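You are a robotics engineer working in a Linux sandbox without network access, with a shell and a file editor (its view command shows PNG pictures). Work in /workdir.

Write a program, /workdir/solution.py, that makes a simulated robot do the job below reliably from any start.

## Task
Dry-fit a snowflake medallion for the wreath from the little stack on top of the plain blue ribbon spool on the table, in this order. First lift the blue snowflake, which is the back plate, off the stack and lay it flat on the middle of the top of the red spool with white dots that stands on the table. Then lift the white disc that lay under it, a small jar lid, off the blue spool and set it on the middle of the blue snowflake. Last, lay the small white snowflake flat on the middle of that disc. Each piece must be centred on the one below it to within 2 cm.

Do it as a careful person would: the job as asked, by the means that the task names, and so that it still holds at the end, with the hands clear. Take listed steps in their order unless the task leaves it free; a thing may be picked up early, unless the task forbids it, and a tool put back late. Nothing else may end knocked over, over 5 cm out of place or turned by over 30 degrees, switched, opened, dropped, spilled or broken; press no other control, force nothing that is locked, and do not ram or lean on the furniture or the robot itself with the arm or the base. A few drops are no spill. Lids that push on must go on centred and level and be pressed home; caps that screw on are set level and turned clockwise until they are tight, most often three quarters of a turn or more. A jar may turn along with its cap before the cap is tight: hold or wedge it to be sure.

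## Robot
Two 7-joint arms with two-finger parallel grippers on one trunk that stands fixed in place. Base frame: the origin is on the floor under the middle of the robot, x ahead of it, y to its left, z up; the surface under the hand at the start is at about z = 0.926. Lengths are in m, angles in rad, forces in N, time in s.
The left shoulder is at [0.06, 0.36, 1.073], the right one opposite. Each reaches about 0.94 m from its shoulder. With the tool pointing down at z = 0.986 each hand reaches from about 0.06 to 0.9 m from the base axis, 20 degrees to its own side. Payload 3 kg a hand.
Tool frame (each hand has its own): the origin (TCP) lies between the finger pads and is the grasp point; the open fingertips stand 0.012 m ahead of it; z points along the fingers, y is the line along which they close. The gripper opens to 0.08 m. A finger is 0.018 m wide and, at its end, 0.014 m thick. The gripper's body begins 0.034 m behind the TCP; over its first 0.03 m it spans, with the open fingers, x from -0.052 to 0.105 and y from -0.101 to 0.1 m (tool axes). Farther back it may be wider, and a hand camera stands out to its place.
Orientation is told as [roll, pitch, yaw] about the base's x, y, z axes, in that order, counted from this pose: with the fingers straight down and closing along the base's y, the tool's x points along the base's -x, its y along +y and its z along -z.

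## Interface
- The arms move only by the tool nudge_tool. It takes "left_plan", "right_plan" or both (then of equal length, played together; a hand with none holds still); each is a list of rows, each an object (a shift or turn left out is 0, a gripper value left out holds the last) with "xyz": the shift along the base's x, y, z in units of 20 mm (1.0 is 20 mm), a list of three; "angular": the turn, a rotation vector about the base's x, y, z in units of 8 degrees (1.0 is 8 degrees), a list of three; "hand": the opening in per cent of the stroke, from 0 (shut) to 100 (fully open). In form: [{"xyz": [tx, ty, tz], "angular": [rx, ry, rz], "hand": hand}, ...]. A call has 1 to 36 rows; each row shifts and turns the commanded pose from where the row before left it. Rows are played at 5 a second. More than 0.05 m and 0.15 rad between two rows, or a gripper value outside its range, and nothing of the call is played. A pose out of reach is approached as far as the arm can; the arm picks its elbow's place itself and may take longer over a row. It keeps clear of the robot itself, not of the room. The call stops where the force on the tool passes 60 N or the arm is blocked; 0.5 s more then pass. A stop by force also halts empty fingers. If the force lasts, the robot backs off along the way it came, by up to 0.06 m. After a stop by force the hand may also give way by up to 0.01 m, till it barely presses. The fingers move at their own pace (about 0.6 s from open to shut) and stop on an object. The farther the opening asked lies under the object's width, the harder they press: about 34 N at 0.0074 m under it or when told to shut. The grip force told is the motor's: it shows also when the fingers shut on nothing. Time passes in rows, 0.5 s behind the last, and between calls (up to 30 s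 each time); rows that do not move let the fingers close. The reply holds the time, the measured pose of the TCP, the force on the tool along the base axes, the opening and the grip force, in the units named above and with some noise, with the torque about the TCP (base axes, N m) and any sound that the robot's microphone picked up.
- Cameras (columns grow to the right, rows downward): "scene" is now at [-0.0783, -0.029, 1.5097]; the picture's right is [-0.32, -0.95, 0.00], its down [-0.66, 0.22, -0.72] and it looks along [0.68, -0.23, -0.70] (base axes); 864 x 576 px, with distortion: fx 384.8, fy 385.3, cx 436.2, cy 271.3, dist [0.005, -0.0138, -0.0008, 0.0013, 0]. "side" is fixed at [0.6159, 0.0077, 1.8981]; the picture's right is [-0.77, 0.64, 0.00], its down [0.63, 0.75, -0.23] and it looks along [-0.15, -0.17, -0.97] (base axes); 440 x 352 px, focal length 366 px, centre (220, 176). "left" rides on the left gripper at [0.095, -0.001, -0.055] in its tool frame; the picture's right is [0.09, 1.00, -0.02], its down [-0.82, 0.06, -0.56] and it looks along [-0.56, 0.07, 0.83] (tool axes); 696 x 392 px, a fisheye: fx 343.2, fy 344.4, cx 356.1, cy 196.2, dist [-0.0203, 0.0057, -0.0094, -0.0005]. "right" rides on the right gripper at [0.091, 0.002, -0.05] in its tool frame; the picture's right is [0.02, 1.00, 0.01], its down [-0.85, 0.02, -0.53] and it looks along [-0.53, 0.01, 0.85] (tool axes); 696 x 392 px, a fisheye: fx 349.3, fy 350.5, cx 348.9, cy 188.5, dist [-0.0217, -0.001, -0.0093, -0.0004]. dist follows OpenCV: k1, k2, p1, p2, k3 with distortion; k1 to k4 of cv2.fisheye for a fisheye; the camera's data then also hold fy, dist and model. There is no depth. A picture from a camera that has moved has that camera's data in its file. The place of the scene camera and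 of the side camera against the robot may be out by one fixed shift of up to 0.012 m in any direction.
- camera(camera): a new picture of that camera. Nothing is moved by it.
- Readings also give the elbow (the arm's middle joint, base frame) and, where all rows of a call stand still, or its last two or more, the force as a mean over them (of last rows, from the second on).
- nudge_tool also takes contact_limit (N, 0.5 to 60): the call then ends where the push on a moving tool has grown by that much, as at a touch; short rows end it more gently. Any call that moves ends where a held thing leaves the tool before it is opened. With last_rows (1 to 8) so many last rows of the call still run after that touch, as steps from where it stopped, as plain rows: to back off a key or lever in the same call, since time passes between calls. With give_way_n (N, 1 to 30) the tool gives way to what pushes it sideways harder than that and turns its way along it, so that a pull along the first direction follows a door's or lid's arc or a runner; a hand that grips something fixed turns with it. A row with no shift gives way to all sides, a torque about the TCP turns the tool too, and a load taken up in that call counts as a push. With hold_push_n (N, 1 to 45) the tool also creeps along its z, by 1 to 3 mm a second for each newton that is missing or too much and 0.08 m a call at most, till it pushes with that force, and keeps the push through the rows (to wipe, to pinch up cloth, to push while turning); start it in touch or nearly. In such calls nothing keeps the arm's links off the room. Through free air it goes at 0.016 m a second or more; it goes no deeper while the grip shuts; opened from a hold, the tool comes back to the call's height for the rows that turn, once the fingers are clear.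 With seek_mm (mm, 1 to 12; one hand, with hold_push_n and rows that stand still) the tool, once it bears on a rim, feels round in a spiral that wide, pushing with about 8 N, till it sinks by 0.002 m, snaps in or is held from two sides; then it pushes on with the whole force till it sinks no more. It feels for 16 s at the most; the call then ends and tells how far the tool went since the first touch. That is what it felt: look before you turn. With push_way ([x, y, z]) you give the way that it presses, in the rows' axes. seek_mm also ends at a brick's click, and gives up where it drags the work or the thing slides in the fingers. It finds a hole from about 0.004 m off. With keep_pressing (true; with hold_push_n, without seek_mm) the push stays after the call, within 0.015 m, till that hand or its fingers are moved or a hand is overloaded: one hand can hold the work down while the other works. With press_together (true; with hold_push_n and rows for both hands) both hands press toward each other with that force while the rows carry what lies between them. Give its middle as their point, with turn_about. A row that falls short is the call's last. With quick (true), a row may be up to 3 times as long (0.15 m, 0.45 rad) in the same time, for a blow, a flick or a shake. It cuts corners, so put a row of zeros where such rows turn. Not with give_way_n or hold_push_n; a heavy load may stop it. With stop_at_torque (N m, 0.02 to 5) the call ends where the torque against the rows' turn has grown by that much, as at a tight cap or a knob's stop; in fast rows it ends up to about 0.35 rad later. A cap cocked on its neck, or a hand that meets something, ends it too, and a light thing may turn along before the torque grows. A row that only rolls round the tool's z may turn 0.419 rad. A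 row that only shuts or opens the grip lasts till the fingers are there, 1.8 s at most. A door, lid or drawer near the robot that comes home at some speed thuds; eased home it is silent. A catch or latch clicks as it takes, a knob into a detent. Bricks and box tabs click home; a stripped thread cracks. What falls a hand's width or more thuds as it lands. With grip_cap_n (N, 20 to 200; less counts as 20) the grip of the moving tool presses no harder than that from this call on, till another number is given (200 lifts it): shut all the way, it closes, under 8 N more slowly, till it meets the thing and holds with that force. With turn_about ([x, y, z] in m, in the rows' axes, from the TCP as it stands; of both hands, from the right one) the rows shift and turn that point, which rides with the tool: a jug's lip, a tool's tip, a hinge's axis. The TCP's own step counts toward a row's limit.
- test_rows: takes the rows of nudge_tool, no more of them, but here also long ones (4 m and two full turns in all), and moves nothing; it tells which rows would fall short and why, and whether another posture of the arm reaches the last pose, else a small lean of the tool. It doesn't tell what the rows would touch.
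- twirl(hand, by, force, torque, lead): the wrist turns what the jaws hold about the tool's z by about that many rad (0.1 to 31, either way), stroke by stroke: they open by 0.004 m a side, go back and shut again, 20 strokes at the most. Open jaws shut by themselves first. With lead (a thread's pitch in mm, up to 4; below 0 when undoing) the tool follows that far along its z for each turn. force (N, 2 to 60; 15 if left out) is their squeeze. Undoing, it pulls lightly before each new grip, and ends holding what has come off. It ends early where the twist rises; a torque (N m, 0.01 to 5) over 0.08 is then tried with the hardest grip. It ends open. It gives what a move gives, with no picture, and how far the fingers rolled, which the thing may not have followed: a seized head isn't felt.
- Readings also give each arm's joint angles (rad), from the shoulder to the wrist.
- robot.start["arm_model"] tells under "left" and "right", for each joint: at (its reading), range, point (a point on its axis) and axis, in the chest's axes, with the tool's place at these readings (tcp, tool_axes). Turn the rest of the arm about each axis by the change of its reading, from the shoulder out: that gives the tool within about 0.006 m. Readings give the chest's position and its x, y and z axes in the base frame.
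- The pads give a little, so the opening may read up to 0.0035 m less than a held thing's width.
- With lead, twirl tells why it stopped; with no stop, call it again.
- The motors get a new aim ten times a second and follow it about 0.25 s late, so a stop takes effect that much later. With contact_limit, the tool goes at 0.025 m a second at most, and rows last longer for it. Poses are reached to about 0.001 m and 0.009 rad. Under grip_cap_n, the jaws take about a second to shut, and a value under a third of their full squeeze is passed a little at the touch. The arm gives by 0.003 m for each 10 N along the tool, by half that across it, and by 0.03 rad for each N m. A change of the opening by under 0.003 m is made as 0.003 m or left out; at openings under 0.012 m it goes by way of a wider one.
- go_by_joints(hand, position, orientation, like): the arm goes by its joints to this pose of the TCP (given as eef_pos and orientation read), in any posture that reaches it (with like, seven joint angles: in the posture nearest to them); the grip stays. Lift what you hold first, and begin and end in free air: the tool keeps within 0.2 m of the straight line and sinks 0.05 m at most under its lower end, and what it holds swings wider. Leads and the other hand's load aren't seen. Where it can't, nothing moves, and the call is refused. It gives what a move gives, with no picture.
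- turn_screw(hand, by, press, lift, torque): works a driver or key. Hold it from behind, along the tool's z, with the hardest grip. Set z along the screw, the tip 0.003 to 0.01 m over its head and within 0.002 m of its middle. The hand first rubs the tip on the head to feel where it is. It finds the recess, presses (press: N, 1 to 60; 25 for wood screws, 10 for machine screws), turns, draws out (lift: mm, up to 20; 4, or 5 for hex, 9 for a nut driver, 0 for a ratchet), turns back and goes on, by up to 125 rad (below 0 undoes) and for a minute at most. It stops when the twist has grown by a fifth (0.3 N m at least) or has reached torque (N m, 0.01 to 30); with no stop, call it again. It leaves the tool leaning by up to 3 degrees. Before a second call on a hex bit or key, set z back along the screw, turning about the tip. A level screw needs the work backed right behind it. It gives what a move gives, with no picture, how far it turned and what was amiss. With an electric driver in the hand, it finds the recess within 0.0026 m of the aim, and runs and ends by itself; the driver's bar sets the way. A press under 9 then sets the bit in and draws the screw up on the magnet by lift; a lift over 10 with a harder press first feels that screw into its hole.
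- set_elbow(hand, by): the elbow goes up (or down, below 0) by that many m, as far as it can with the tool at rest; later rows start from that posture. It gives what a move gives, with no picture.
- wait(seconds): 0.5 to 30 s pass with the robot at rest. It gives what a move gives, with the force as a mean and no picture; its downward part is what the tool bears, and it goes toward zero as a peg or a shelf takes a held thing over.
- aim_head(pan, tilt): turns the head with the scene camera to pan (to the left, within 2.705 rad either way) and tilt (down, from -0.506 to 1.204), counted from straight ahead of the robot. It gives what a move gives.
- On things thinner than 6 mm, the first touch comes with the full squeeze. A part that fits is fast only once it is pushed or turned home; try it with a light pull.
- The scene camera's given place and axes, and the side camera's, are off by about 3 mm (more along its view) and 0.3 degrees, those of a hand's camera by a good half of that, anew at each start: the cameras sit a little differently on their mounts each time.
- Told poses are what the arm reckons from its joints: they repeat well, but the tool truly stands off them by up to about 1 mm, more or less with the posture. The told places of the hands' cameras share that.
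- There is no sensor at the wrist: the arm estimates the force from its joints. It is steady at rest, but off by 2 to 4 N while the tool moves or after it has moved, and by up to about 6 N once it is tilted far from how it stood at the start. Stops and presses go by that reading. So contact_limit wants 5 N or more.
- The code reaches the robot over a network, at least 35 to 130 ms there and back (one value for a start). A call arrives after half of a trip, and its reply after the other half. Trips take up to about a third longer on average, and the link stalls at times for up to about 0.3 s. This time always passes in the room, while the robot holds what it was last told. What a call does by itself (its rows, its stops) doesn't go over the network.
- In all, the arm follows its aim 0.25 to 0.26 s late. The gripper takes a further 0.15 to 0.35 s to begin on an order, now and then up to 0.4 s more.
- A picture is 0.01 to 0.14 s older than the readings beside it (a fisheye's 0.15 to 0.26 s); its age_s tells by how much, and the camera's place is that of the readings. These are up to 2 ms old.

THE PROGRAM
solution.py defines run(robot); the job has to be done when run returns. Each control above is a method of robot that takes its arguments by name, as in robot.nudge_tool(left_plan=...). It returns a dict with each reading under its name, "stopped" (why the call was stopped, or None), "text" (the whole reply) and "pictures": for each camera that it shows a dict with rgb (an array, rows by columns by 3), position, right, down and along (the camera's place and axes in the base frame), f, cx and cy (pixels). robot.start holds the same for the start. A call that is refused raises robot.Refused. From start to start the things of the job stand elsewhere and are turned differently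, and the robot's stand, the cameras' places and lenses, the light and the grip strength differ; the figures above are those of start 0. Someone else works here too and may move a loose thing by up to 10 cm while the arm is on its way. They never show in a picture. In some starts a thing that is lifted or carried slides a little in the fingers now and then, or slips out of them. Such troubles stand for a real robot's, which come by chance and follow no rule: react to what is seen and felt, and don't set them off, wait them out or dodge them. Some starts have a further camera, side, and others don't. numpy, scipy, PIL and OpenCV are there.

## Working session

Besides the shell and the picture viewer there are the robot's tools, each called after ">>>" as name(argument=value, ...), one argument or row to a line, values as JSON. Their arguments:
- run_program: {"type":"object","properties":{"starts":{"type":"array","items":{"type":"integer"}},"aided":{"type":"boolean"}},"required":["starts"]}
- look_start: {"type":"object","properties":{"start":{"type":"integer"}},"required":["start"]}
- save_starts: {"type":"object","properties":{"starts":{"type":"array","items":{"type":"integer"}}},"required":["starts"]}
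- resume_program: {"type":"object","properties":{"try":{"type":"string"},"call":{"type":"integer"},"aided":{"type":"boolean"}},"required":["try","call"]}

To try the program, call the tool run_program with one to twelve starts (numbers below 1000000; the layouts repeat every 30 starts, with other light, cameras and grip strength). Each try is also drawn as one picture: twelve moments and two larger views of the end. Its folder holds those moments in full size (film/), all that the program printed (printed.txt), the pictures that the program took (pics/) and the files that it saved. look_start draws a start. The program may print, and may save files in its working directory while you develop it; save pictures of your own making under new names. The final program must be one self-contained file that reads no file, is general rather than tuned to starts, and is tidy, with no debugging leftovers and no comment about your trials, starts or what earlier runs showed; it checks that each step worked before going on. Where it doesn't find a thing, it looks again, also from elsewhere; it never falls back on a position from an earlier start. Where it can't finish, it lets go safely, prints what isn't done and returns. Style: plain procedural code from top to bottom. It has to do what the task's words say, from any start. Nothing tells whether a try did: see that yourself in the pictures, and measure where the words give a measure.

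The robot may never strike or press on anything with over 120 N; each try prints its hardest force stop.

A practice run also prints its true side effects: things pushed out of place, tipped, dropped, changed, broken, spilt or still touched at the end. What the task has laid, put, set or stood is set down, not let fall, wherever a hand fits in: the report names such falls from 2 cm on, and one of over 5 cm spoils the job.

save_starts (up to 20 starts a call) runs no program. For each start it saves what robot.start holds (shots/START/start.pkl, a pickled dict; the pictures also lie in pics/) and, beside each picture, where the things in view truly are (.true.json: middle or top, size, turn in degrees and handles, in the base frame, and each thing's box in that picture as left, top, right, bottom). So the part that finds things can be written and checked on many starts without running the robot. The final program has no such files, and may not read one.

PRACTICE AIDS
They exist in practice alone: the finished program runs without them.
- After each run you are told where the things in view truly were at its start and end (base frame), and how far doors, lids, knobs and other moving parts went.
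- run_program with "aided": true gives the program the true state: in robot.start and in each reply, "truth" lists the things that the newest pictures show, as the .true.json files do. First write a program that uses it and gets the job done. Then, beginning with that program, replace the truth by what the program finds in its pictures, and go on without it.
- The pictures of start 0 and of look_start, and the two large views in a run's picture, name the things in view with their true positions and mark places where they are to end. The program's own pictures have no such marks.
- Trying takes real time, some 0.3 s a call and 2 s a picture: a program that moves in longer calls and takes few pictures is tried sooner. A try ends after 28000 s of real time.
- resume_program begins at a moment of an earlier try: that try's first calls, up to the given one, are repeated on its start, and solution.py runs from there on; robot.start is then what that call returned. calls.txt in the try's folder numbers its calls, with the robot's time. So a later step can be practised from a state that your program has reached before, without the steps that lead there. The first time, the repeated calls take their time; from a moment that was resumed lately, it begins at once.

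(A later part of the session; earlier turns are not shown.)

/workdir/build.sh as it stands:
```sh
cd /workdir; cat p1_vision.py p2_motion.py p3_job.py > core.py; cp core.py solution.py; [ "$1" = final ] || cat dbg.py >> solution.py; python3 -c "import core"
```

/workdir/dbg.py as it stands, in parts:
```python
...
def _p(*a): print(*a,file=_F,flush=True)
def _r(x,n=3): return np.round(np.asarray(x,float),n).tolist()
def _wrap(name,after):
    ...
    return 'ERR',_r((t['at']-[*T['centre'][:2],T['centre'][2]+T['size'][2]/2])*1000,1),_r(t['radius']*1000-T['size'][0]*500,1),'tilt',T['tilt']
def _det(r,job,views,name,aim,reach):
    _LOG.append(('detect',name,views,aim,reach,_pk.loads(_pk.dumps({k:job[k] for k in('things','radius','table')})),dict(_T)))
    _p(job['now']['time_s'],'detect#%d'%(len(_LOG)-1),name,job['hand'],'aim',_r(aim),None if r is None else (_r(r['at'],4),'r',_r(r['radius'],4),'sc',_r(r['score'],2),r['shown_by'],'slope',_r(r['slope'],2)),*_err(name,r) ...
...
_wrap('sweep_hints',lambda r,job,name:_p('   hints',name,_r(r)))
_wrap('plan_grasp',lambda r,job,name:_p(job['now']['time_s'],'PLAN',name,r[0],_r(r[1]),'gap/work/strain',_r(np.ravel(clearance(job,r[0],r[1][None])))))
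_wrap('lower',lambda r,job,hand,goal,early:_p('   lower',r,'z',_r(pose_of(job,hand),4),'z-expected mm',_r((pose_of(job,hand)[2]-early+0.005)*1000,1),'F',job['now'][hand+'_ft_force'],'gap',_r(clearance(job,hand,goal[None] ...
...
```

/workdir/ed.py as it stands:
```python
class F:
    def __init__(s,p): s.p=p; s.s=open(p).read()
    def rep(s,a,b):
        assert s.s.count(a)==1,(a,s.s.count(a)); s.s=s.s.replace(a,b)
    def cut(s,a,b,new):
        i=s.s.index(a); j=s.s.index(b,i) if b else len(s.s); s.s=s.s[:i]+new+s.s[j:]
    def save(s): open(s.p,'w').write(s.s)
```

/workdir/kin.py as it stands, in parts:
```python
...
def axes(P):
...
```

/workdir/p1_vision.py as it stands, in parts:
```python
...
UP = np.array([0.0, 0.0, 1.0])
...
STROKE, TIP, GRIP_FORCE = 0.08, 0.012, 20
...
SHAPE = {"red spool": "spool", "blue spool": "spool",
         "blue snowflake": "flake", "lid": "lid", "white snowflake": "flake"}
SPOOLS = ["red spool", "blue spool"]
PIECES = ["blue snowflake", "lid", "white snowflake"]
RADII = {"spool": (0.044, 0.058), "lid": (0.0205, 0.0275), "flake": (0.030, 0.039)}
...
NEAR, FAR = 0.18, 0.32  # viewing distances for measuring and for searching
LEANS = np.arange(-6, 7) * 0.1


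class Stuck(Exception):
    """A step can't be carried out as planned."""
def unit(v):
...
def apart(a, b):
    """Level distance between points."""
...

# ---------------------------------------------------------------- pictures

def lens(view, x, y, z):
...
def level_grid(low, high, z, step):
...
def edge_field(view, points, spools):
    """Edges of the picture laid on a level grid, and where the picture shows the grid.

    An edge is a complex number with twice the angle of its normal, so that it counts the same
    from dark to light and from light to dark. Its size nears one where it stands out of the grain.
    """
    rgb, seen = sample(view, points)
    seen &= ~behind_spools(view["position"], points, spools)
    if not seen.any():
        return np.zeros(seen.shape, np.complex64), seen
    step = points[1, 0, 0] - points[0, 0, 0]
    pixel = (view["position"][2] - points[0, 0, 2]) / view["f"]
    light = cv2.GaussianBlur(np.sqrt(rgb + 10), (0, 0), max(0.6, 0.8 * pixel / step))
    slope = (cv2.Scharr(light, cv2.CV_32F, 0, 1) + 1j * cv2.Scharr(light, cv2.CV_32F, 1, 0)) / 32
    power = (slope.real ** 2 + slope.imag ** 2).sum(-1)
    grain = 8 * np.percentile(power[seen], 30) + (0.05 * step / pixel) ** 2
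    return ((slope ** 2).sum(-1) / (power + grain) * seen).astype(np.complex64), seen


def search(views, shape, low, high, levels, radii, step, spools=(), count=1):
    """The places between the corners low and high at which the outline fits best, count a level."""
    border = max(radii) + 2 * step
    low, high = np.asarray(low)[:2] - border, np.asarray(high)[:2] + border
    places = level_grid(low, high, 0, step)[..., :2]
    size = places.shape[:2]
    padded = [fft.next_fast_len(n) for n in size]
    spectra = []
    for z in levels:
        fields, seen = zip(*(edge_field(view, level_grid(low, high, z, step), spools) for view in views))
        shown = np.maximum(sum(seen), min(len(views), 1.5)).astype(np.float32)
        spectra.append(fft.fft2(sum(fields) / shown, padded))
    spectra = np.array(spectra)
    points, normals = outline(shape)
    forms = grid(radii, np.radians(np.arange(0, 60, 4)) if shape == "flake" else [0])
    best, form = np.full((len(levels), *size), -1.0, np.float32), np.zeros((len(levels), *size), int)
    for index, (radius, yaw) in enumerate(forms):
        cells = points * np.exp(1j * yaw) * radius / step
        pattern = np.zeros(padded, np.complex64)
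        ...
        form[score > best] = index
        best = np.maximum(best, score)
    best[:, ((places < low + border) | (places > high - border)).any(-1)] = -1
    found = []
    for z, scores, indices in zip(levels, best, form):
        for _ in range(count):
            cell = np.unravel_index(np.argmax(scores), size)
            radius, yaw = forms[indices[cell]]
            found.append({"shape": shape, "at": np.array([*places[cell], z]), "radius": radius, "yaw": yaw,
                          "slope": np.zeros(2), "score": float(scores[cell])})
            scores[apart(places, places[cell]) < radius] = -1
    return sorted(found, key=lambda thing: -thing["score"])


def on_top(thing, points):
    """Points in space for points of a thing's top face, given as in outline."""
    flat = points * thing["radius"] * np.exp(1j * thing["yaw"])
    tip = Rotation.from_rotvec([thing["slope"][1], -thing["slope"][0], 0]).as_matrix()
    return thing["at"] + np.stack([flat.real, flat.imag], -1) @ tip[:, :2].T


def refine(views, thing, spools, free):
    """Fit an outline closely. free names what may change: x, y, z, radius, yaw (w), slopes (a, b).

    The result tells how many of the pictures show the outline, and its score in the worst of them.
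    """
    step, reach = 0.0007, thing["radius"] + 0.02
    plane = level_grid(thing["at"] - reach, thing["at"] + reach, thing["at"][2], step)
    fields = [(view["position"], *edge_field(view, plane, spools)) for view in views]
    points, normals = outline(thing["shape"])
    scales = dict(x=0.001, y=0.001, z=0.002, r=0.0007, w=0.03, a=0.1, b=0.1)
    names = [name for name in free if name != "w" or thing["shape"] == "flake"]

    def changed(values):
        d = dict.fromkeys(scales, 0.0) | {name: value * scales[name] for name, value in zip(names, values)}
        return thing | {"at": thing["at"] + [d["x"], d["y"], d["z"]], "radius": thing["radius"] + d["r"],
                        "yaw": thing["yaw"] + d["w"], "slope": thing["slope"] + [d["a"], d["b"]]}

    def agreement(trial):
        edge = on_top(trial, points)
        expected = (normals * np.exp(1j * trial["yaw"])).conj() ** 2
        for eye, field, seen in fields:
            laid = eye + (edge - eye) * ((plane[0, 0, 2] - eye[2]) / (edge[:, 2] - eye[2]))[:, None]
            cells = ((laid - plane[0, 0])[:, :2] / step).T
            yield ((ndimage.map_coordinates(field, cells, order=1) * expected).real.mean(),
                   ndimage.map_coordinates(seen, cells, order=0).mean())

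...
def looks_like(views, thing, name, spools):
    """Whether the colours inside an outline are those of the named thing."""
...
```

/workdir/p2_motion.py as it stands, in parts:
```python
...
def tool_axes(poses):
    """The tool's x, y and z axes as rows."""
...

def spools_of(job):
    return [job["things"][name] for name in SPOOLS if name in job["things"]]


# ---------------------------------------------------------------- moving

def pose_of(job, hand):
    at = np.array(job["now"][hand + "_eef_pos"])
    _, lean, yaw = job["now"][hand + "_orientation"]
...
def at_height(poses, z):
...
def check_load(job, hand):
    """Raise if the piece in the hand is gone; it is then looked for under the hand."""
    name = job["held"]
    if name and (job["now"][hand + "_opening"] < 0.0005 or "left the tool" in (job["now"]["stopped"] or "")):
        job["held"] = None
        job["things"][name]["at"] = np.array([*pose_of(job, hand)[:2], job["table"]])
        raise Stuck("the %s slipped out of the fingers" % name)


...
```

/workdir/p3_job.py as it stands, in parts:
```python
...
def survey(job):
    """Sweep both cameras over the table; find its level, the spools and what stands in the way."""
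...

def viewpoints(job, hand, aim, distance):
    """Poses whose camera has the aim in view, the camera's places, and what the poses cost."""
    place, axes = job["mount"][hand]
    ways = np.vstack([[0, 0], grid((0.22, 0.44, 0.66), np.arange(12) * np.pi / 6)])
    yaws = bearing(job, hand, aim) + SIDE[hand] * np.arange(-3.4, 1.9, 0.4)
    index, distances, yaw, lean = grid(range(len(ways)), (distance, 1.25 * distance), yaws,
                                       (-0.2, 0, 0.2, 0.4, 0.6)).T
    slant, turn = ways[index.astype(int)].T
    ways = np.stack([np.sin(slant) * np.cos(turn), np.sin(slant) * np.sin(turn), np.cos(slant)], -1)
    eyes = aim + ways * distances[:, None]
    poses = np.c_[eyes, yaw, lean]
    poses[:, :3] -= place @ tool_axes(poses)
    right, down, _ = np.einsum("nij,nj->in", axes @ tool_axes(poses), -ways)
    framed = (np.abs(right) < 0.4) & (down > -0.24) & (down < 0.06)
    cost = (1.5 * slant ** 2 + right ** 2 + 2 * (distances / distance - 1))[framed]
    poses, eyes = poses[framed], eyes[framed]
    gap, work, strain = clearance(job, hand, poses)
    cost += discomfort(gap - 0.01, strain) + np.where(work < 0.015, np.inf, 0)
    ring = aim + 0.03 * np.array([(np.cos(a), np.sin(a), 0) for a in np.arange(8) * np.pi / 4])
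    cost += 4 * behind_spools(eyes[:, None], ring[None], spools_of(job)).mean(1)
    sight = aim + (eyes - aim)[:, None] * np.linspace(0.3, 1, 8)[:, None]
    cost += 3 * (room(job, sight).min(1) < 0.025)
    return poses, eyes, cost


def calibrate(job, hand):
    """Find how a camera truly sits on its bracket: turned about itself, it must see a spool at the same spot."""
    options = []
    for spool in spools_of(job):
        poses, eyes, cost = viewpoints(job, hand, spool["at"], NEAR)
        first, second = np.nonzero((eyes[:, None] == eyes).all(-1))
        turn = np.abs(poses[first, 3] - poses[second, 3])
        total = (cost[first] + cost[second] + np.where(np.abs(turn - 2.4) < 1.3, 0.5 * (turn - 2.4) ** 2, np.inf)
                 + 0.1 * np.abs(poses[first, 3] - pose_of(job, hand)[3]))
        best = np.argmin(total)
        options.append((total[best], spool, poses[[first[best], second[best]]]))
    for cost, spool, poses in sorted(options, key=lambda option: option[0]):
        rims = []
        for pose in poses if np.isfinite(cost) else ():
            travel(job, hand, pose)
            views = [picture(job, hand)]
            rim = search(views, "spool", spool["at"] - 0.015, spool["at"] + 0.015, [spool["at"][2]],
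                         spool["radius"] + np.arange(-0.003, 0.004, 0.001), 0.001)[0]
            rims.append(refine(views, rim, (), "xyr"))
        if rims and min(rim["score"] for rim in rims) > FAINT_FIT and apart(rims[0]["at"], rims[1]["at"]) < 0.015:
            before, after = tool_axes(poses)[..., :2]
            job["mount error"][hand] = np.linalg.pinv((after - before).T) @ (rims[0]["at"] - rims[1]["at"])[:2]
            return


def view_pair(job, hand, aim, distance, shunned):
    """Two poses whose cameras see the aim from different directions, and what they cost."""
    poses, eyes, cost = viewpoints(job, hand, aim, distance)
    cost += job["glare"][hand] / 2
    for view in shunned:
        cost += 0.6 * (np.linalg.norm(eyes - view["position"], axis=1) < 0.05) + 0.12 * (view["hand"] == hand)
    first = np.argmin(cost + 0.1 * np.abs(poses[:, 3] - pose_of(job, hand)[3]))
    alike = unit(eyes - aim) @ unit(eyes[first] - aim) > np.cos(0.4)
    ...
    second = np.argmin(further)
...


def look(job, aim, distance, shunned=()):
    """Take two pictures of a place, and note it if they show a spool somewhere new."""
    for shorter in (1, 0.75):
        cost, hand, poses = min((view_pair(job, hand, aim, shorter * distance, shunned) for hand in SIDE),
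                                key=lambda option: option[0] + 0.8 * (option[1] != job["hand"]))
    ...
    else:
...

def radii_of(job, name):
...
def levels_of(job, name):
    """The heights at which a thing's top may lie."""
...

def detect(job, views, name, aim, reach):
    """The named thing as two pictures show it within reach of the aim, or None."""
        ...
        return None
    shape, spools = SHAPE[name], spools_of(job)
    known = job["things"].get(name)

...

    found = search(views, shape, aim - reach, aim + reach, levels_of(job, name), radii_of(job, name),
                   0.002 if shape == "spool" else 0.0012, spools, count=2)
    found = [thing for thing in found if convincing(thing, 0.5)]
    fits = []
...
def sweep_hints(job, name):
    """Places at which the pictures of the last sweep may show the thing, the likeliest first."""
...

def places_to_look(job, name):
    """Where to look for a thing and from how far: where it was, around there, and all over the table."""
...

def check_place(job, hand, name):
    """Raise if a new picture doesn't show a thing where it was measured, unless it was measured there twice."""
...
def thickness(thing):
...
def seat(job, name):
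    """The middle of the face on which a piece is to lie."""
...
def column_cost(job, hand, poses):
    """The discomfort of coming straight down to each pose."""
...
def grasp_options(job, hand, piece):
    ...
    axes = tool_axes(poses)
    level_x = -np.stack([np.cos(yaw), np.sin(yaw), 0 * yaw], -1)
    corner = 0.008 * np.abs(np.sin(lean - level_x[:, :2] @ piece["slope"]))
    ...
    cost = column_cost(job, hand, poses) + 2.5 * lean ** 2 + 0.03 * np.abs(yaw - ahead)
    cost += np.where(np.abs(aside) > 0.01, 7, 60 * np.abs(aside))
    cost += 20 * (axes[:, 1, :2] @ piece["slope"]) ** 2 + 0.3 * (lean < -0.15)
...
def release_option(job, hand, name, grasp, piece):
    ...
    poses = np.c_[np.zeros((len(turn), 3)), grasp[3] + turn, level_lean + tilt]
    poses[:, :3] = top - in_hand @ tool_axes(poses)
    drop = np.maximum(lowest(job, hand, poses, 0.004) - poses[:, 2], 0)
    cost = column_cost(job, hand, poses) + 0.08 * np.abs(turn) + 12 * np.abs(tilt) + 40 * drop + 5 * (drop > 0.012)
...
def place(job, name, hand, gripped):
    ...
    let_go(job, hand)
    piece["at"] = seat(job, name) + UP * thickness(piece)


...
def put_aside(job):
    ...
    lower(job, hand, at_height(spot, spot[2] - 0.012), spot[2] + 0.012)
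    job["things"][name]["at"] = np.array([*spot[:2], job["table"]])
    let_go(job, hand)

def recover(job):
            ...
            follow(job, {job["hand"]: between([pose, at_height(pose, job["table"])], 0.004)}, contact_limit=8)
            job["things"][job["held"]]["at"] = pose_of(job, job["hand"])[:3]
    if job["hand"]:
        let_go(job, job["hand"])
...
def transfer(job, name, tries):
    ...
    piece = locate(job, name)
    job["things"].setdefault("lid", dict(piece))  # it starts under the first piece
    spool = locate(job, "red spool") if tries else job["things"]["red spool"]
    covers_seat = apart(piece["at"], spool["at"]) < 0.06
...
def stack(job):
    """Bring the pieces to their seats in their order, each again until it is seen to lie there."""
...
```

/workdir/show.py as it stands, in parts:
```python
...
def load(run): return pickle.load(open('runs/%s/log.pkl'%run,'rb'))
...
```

```bash
cd /workdir && cat > poses.py <<'E'
import glob,json,numpy as np
rows=[]
for d in glob.glob('shots/*'):
    s=int(d.split('/')[1]); T={}
    for f in glob.glob(d+'/pics/*.true.json'):
        j=json.load(open(f)); j=j if isinstance(j,list) else j.get('things',j)
        for t in j: T[t['name']]=t
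    b,l,S,R,w=[T.get(n) for n in("blue snowflake ornament","white jar lid","spare plain ribbon spool","spare dotted ribbon spool","white snowflake ornament")]
    if not S: rows.append((s%30,s,'no spool')); continue
    rel=lambda t:None if not t else (np.round((np.array(t['centre'])-S['centre']+[0,0,S['size'][2]/2])*1000).astype(int).tolist(),t['tilt'],round(t['yaw']-S['yaw']))
    if b and np.linalg.norm(np.subtract(b['centre'],S['centre'])[:2])<0.01 and (not w or w['tilt']<3): continue
    rows.append((s%30,s,'flake',rel(b),'lid',rel(l),'red',rel(R)[0][:2] if R else None,'w tilt',w and w['tilt']))
for r in sorted(rows): print(*r)
E
python3 poses.py
```

```text
3 3 flake ([-15, -101, 10], 16, 2) lid ([-8, -70, 5], 0, 0) red [69, -168] w tilt 0
3 33 flake ([-13, -78, 13], 0, 8) lid ([-8, -70, 5], 0, 0) red [69, -168] w tilt 0
3 63 flake ([-8, -113, 8], 13, -5) lid ([-8, -70, 5], 0, 0) red [69, -168] w tilt 0
3 93 flake ([-11, -86, 13], 0, 3) lid ([-8, -70, 5], 0, 0) red [69, -168] w tilt 0
3 123 flake ([-8, -80, 13], 0, -6) lid ([-8, -69, 5], 0, 0) red [69, -168] w tilt 0
3 153 flake ([-11, -82, 13], 0, 3) lid ([-8, -70, 5], 0, 0) red [69, -168] w tilt 0
3 183 flake ([-4, -78, 13], 0, -12) lid ([-8, -71, 5], 0, 0) red [69, -168] w tilt 0
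10 10 flake ([-6, -108, 10], 14, -2) lid ([-5, -70, 6], 0, 0) red [-2, -287] w tilt 0
10 70 flake ([-6, -125, 2], 0, -3) lid ([-5, -70, 6], 0, 0) red [-2, -286] w tilt 0
10 100 flake ([-4, -65, 39], 57, 0) lid ([-5, -71, 6], 0, 0) red [-2, -286] w tilt 0
10 130 flake ([-4, -112, 9], 13, 2) lid ([-5, -70, 6], 0, 0) red [-2, -286] w tilt 0
10 160 flake ([-6, -81, 13], 0, 3) lid ([-5, -70, 6], 0, 0) red [-2, -286] w tilt 0
10 190 flake ([-5, -80, 13], 0, 1) lid ([-5, -70, 6], 0, 0) red [-2, -286] w tilt 0
11 11 flake ([1, -79, 13], 0, 10) lid ([7, -71, 5], 0, 0) red [-9, -205] w tilt 0
11 71 flake ([8, -86, 13], 0, 0) lid ([7, -71, 5], 0, 0) red [-9, -205] w tilt 0
11 101 flake ([9, -93, 13], 0, 0) lid ([7, -71, 5], 0, 0) red [-9, -205] w tilt 0
11 131 flake ([13, -77, 13], 0, -15) lid ([7, -71, 5], 0, 0) red [-9, -205] w tilt 0
11 161 flake ([14, -78, 13], 0, -14) lid ([7, -71, 5], 0, 0) red [-9, -205] w tilt 0
11 191 flake ([7, -83, 13], 0, 3) lid ([7, -71, 5], 0, 0) red [-9, -205] w tilt 0
12 12 flake ([8, -81, 14], 0, -4) lid ([6, -70, 6], 0, 0) red [-12, -157] w tilt 0
12 72 flake ([7, -89, 14], 0, 9) lid ([6, -69, 6], 0, 0) red [-12, -157] w tilt 0
12 102 flake ([6, -89, 14], 13, 11) lid ([6, -70, 6], 0, 0) red [-12, -157] w tilt 0
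12 132 flake ([7, -83, 14], 0, 0) lid ([6, -70, 6], 0, 0) red [-12, -157] w tilt 0
12 162 flake ([6, -84, 14], 0, 7) lid ([6, -70, 6], 0, 0) red [-12, -157] w tilt 0
12 192 flake ([7, -85, 14], 0, 0) lid ([6, -70, 6], 0, 0) red [-12, -157] w tilt 0
15 15 flake ([12, -113, 9], 13, -13) lid ([4, -70, 6], 0, 0) red [-24, -271] w tilt 0
15 75 flake ([4, -65, 39], 57, 0) lid ([4, -71, 6], 0, 0) red [-24, -271] w tilt 0
15 105 flake ([-16, -70, 13], 0, 12) lid ([4, -70, 6], 0, 0) red [-24, -271] w tilt 0
15 135 flake ([12, -74, 13], 0, -18) lid ([4, -70, 6], 0, 0) red [-24, -271] w tilt 0
15 165 flake ([7, -81, 13], 0, -10) lid ([4, -70, 6], 0, 0) red [-24, -271] w tilt 0
15 195 flake ([5, -79, 13], 0, -1) lid ([4, -70, 6], 0, 0) red [-24, -271] w tilt 0
18 18 flake ([3, -79, 13], 0, 9) lid ([6, -70, 5], 0, 0) red [-22, -148] w tilt 0
18 78 flake ([6, -81, 13], 0, 4) lid ([6, -70, 5], 0, 0) red [-22, -148] w tilt 0
18 108 flake ([7, -82, 13], 0, 0) lid ([6, -70, 5], 0, 0) red [-22, -148] w tilt 0
18 138 flake ([7, -83, 13], 0, 1) lid ([6, -70, 5], 0, 0) red [-22, -148] w tilt 0
18 168 flake ([6, -81, 13], 0, 1) lid ([6, -70, 5], 0, 0) red [-22, -148] w tilt 0
18 198 flake ([7, -82, 13], 0, 0) lid ([6, -70, 5], 0, 0) red [-22, -148] w tilt 0
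20 20 flake ([1, -80, 13], 0, -3) lid ([0, -71, 5], 0, 0) red [4, -172] w tilt 0
20 50 flake ([-1, -80, 13], 0, 3) lid ([0, -70, 5], 0, 0) red [4, -172] w tilt 0
20 80 flake ([-1, -84, 13], 0, 4) lid ([0, -70, 5], 0, 0) red [4, -172] w tilt 0
20 110 flake ([-1, -95, 12], 19, 0) lid ([0, -70, 5], 0, 0) red [4, -172] w tilt 0
20 140 flake ([-1, -95, 12], 19, 1) lid ([0, -70, 5], 0, 0) red [4, -172] w tilt 0
20 170 flake ([-8, -81, 13], 0, 9) lid ([0, -70, 5], 0, 0) red [4, -172] w tilt 0
26 26 flake ([-5, -81, 13], 0, -7) lid ([-6, -70, 5], 0, 0) red [-6, -219] w tilt 0
26 56 flake ([-5, -61, 40], 61, 0) lid ([-6, -71, 5], 0, 0) red [-6, -219] w tilt 0
26 86 flake ([-8, -84, 13], 0, 0) lid ([-6, -70, 5], 0, 0) red [-6, -219] w tilt 0
26 116 flake ([-7, -86, 13], 0, 0) lid ([-6, -70, 5], 0, 0) red [-6, -219] w tilt 0
26 146 flake ([-9, -114, 8], 12, -2) lid ([-6, -70, 5], 0, 0) red [-6, -219] w tilt 0
26 176 flake ([-10, -77, 13], 0, 10) lid ([-6, -70, 5], 0, 0) red [-6, -219] w tilt 0
```

```bash
cd /workdir && cp p1_vision.py /tmp/p1_old.py && cp p3_job.py /tmp/p3_old.py && cp p2_motion.py /tmp/p2_old.py && python3 - <<'E'
from ed import F
f=F('p1_vision.py')
f.rep('''LEANS = np.arange(-6, 7) * 0.1
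''','''LEANS = np.arange(-6, 7) * 0.1
LEVEL, STEEP = np.zeros(2), 1.0  # a slope points uphill and is as long as its angle
''')
f.rep('''# ---------------------------------------------------------------- pictures
''','''def tipping(slope):
    """The axes, as rows, of a face with that slope; the last is its normal."""
    return Rotation.from_rotvec([slope[1], -slope[0], 0]).as_matrix().T


# ---------------------------------------------------------------- pictures
''')
f.rep('"""Edges of the picture laid on a level grid, and','"""Edges of the picture laid on a flat grid, and')
f.rep('''    step = points[1, 0, 0] - points[0, 0, 0]
    pixel = (view["position"][2] - points[0, 0, 2]) / view["f"]
''','''    down, across = points[1, 0] - points[0, 0], points[0, 1] - points[0, 0]
    step = np.linalg.norm(down)
    pixel = (view["position"] - points[0, 0]) @ unit(np.cross(down, across)) / view["f"]
''')
f.rep('''def search(views, shape, low, high, levels, radii, step, spools=(), count=1):
    """The places between the corners low and high at which the outline fits best, count a level."""
    border = max(radii) + 2 * step
    low, high = np.asarray(low)[:2] - border, np.asarray(high)[:2] + border
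''','''def facing(views, point, slope):
    """The pictures that show a face from the front."""
    return [view for view in views if unit(view["position"] - point) @ tipping(slope)[2] > 0.4]


def search(views, shape, low, high, levels, radii, step, spools=(), count=1, slope=LEVEL):
    """The places between the corners low and high at which the outline fits best, count a level.

    With a slope, that whole block is tipped about its middle.
    """
    border = max(radii) + 2 * step
    low, high = np.asarray(low)[:2] - border, np.asarray(high)[:2] + border
    middle, tip = np.array([*(low + high) / 2, np.mean(levels)]), tipping(slope)
''')
f.rep('''        fields, seen = zip(*(edge_field(view, level_grid(low, high, z, step), spools) for view in views))
''','''        plane = middle + (level_grid(low, high, z, step) - middle) @ tip
        fields, seen = zip(*(edge_field(view, plane, spools) for view in views))
''')
f.rep('''            found.append({"shape": shape, "at": np.array([*places[cell], z]), "radius": radius, "yaw": yaw,
                          "slope": np.zeros(2), "score": float(scores[cell])})
''','''            found.append({"shape": shape, "at": middle + ([*places[cell], z] - middle) @ tip, "radius": radius,
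                          "yaw": yaw, "slope": slope, "score": float(scores[cell])})
''')
f.rep('''    tip = Rotation.from_rotvec([thing["slope"][1], -thing["slope"][0], 0]).as_matrix()
    return thing["at"] + np.stack([flat.real, flat.imag], -1) @ tip[:, :2].T
''','''    return thing["at"] + np.stack([flat.real, flat.imag], -1) @ tipping(thing["slope"])[:2]
''')
f.rep('''    step, reach = 0.0007, thing["radius"] + 0.02
    plane = level_grid(thing["at"] - reach, thing["at"] + reach, thing["at"][2], step)
    fields = [(view["position"], *edge_field(view, plane, spools)) for view in views]
''','''    step, reach, tip = 0.0007, thing["radius"] + 0.02, tipping(thing["slope"])
    plane = thing["at"] + level_grid((-reach, -reach), (reach, reach), 0, step) @ tip
    fields = [(tip @ (view["position"] - thing["at"]), *edge_field(view, plane, spools))
              for view in facing(views, thing["at"], thing["slope"])]
''')
f.rep('''        edge = on_top(trial, points)
''','''        edge = (on_top(trial, points) - thing["at"]) @ tip.T
''')
f.rep('''            laid = eye + (edge - eye) * ((plane[0, 0, 2] - eye[2]) / (edge[:, 2] - eye[2]))[:, None]
            cells = ((laid - plane[0, 0])[:, :2] / step).T
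''','''            laid = eye + (edge - eye) * eye[2] / (eye[2] - edge[:, 2:])
            cells = (laid[:, :2].T + reach) / step
''')
f.save()

f=F('p2_motion.py')
f.rep('''def spools_of(job):
    return [job["things"][name] for name in SPOOLS if name in job["things"]]
''','''def spools_of(job):
    return [job["things"][name] for name in SPOOLS if name in job["things"]]


def expect(job, name, at):
    """Note where a piece should lie now, so that it is looked for there first."""
    job["things"][name] = job["things"].get(name, {"radius": RADII[SHAPE[name]][1]}) | {"at": at, "slope": LEVEL}
''')
f.rep('''        job["things"][name]["at"] = np.array([*pose_of(job, hand)[:2], job["table"]])
''','''        expect(job, name, at_height(pose_of(job, hand), job["table"])[:3])
''')
f.save()

f=F('p3_job.py')
f.rep('''def viewpoints(job, hand, aim, distance):''','''def viewpoints(job, hand, aim, distance, slope):''')
f.rep('''    cost = (1.5 * slant ** 2 + right ** 2 + 2 * (distances / distance - 1))[framed]
''','''    cost = (3 * (1 - ways @ tipping(slope)[2]) + right ** 2 + 2 * (distances / distance - 1))[framed]
''')
f.rep('''for a in np.arange(8) * np.pi / 4])
''','''for a in np.arange(8) * np.pi / 4]) @ tipping(slope)
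''')
f.rep('viewpoints(job, hand, spool["at"], NEAR)','viewpoints(job, hand, spool["at"], NEAR, LEVEL)')
f.rep('def view_pair(job, hand, aim, distance, shunned):','def view_pair(job, hand, aim, distance, slope, shunned):')
f.rep('''viewpoints(job, hand, aim, distance)
''','''viewpoints(job, hand, aim, distance, slope)
''')
f.rep('def look(job, aim, distance, shunned=()):','def look(job, aim, distance, slope, shunned):')
f.rep('shorter * distance, shunned)','shorter * distance, slope, shunned)')
f.cut('def detect(job, views, name, aim, reach):','''    shape, spools = SHAPE[name], spools_of(job)
    known''','''def detect(job, views, name, aim, reach, slope):
    """The named thing as two pictures show it within reach of the aim and at about that slope, or None."""
    views = facing(views, aim, slope)
    if not views:
        return None
''')
f.rep('''    found = search(views, shape, aim - reach, aim + reach, levels_of(job, name), radii_of(job, name),
                   0.002 if shape == "spool" else 0.0012, spools, count=2)
''','''    levels = aim[2] + np.arange(-5, 6) * 0.004 if slope.any() else levels_of(job, name)
    found = search(views, shape, aim - reach, aim + reach, levels, radii_of(job, name),
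                   0.002 if shape == "spool" else 0.0012, spools, 2, slope)
''')
f.cut('def places_to_look(job, name):','def check_place(job, hand, name):','''def leaning_hints(job, name):
    """Where and how the pictures of the last sweep may show a piece leaning against a spool."""
    spools, found = spools_of(job), []
    for spool, turn, sweep in itertools.product(spools, np.arange(16) * np.pi / 8, job["sweep"].values()):
        outward = np.array([np.cos(turn), np.sin(turn), 0])
        aim, slope = at_height(spool["at"] + outward * (spool["radius"] + 0.018), job["table"] + 0.032), -STEEP * outward[:2]
        views = facing(sweep, aim, slope)
        if len(views) > 1:
            thing = search(views, SHAPE[name], aim - 0.02, aim + 0.02, aim[2] + np.arange(-2, 3) * 0.005,
                           radii_of(job, name)[::2], 0.0015, spools, 1, slope)[0]
            if looks_like(views, thing, name, spools):
                found.append(thing)
    return sorted(found, key=lambda thing: -thing["score"])[:2]


def hinted_places(job, name):
    yield from ((hint, NEAR, LEVEL) for hint in sweep_hints(job, name))
    if name in PIECES:
        yield from ((hint["at"], NEAR, hint["slope"]) for hint in leaning_hints(job, name))


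def places_to_look(job, name):
    """Aims, distances and slopes at which to look for a thing: where it was, around there, all over the table."""
    if name in job["things"]:
        last = job["things"][name]["at"]
        yield from [(last, NEAR, job["things"][name]["slope"]), (last, FAR, LEVEL)]
    else:
        last = np.array([0.6, 0.0, job["table"]])
        if name == "blue snowflake" and "blue spool" in job["things"]:
            last = job["things"]["blue spool"]["at"]
            yield last, NEAR, LEVEL
        yield from hinted_places(job, name)
    yield last, NEAR, LEVEL
    for shift in ((0, -0.11), (0, 0.11), (-0.11, 0), (0.11, 0)):
        yield np.array([*(last[:2] + shift), job["table"]]), FAR, LEVEL
    survey(job)
    yield from hinted_places(job, name)


def locate(job, name):
    """Find a thing and measure it from close by."""
    shunned = []
    for aim, distance, slope in places_to_look(job, name):
        for _ in range(3):
            fresh = job["views"] and not shunned and np.linalg.norm(job["aim"] - aim) < 0.03
            views = job["views"] if fresh else look(job, aim, distance, slope, shunned)
            shunned += views
            thing = detect(job, views, name, aim, 0.6 * distance, slope)
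            if thing is None:
                break
            if distance == NEAR and thing["shown_by"] == 2 and apart(thing["at"], aim) < 0.035:
                job["things"][name] = thing
                job["radius"].setdefault(name, thing["radius"])
                return thing
            aim, distance, slope = thing["at"], NEAR, thing["slope"] * (np.linalg.norm(thing["slope"]) > 0.3)
    raise Stuck("the %s is nowhere to be seen" % name)


''')
f.cut('''    level_x = -np.stack''','''    cost += np.where(np.abs(aside) > 0.01''','''    tip = tipping(piece["slope"])
    level_x = -np.stack([np.cos(yaw), np.sin(yaw), 0 * yaw], -1)
    skew = lean - level_x[:, :2] @ piece["slope"]
    corner = 0.008 * np.abs(np.sin(skew))
    depth = thickness(piece) + 0.003 + corner if flake else np.minimum(thickness(piece) - 0.003 - corner, 0.008)
    along = TIP - (depth - thickness(piece) / 2) / np.maximum(np.cos(skew), 0.7)
    middle = piece["at"] - tip[2] * thickness(piece) / 2
    poses[:, :3] = middle + level_x @ tip * aside[:, None] - axes[:, 2] * along[:, None]
    cost = column_cost(job, hand, poses) + 1.25 * (lean ** 2 + skew ** 2) + 0.03 * np.abs(yaw - ahead)
''')
f.rep('''    poses[:, :3] = top - in_hand @ tool_axes(poses)
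''','''    poses[:, :3] = top - in_hand @ tool_axes(poses) + np.outer(piece["radius"] * np.abs(tilt), UP)
''')
f.rep('''    piece["at"] = seat(job, name) + UP * thickness(piece)
''','''    expect(job, name, seat(job, name) + UP * thickness(piece))
''')
f.rep('''    job["things"][name]["at"] = np.array([*spot[:2], job["table"]])
''','''    expect(job, name, at_height(spot, job["table"])[:3])
''')
f.rep('''            job["things"][job["held"]]["at"] = pose_of(job, job["hand"])[:3]
''','''            expect(job, job["held"], pose_of(job, job["hand"])[:3])
''')
f.rep('''    job["things"].setdefault("lid", dict(piece))  # it starts under the first piece
''','''    if "lid" not in job["things"]:
        expect(job, "lid", piece["at"])  # it starts under the first piece
''')
f.save()
f=F('dbg.py')
f.rep("def _det(r,job,views,name,aim,reach):","def _det(r,job,views,name,aim,reach,slope):")
f.rep("_wrap('plan_grasp'","_wrap('leaning_hints',lambda r,job,name:_p('   leaning',name,[(_r(t['at']),_r(t['slope'],2),_r(t['score'],2)) for t in r]))\n_wrap('plan_grasp'")
f.save()
E
bash build.sh; cat > t9.py <<'E'
import pickle,numpy as np,core,time,sys
for s in (45,48):
    L=pickle.load(open('runs/037_start%d/log.pkl'%s,'rb'))
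    job=dict(L[3][5]); job['sweep']=L[0][1]
    print(s,L[3][-1]['blue snowflake ornament']['centre'])
    for name in ('blue snowflake','white snowflake','lid'):
        t=time.time(); H=core.leaning_hints(job,name)
        print('  ',name,round(time.time()-t,1),[(h['at'].round(3).tolist(),h['slope'].round(2).tolist(),round(h['score'],2),round(h['radius'],4)) for h in H])
E
python3 t9.py
```

```text
45 [0.694, 0.051, 0.836]
   blue snowflake 3.8 [([0.692, 0.051, 0.839], [0.0, 1.0], 0.31, np.float64(0.03)), ([0.695, 0.048, 0.843], [0.0, 1.0], 0.22, np.float64(0.03))]
   white snowflake 3.8 [([0.611, -0.132, 0.832], [0.92, -0.38], 0.17, np.float64(0.039)), ([0.61, -0.148, 0.827], [1.0, -0.0], 0.15, np.float64(0.036))]
   lid 2.2 [([0.633, -0.211, 0.811], [0.38, 0.92], 0.39, np.float64(0.0205)), ([0.692, 0.055, 0.818], [0.0, 1.0], 0.3, np.float64(0.0205))]
48 [0.729, 0.048, 0.855]
   blue snowflake 3.7 [([0.724, 0.049, 0.857], [0.0, 1.0], 0.23, np.float64(0.03)), ([0.73, 0.053, 0.848], [-0.38, 0.92], 0.17, np.float64(0.033))]
   white snowflake 3.6 [([0.636, -0.035, 0.835], [1.0, -0.0], 0.19, np.float64(0.036)), ([0.638, -0.026, 0.839], [1.0, -0.0], 0.18, np.float64(0.033))]
   lid 2.1 [([0.654, -0.003, 0.851], [0.92, -0.38], 0.29, np.float64(0.0252)), ([0.653, -0.006, 0.856], [0.71, -0.71], 0.27, np.float64(0.0205))]
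```

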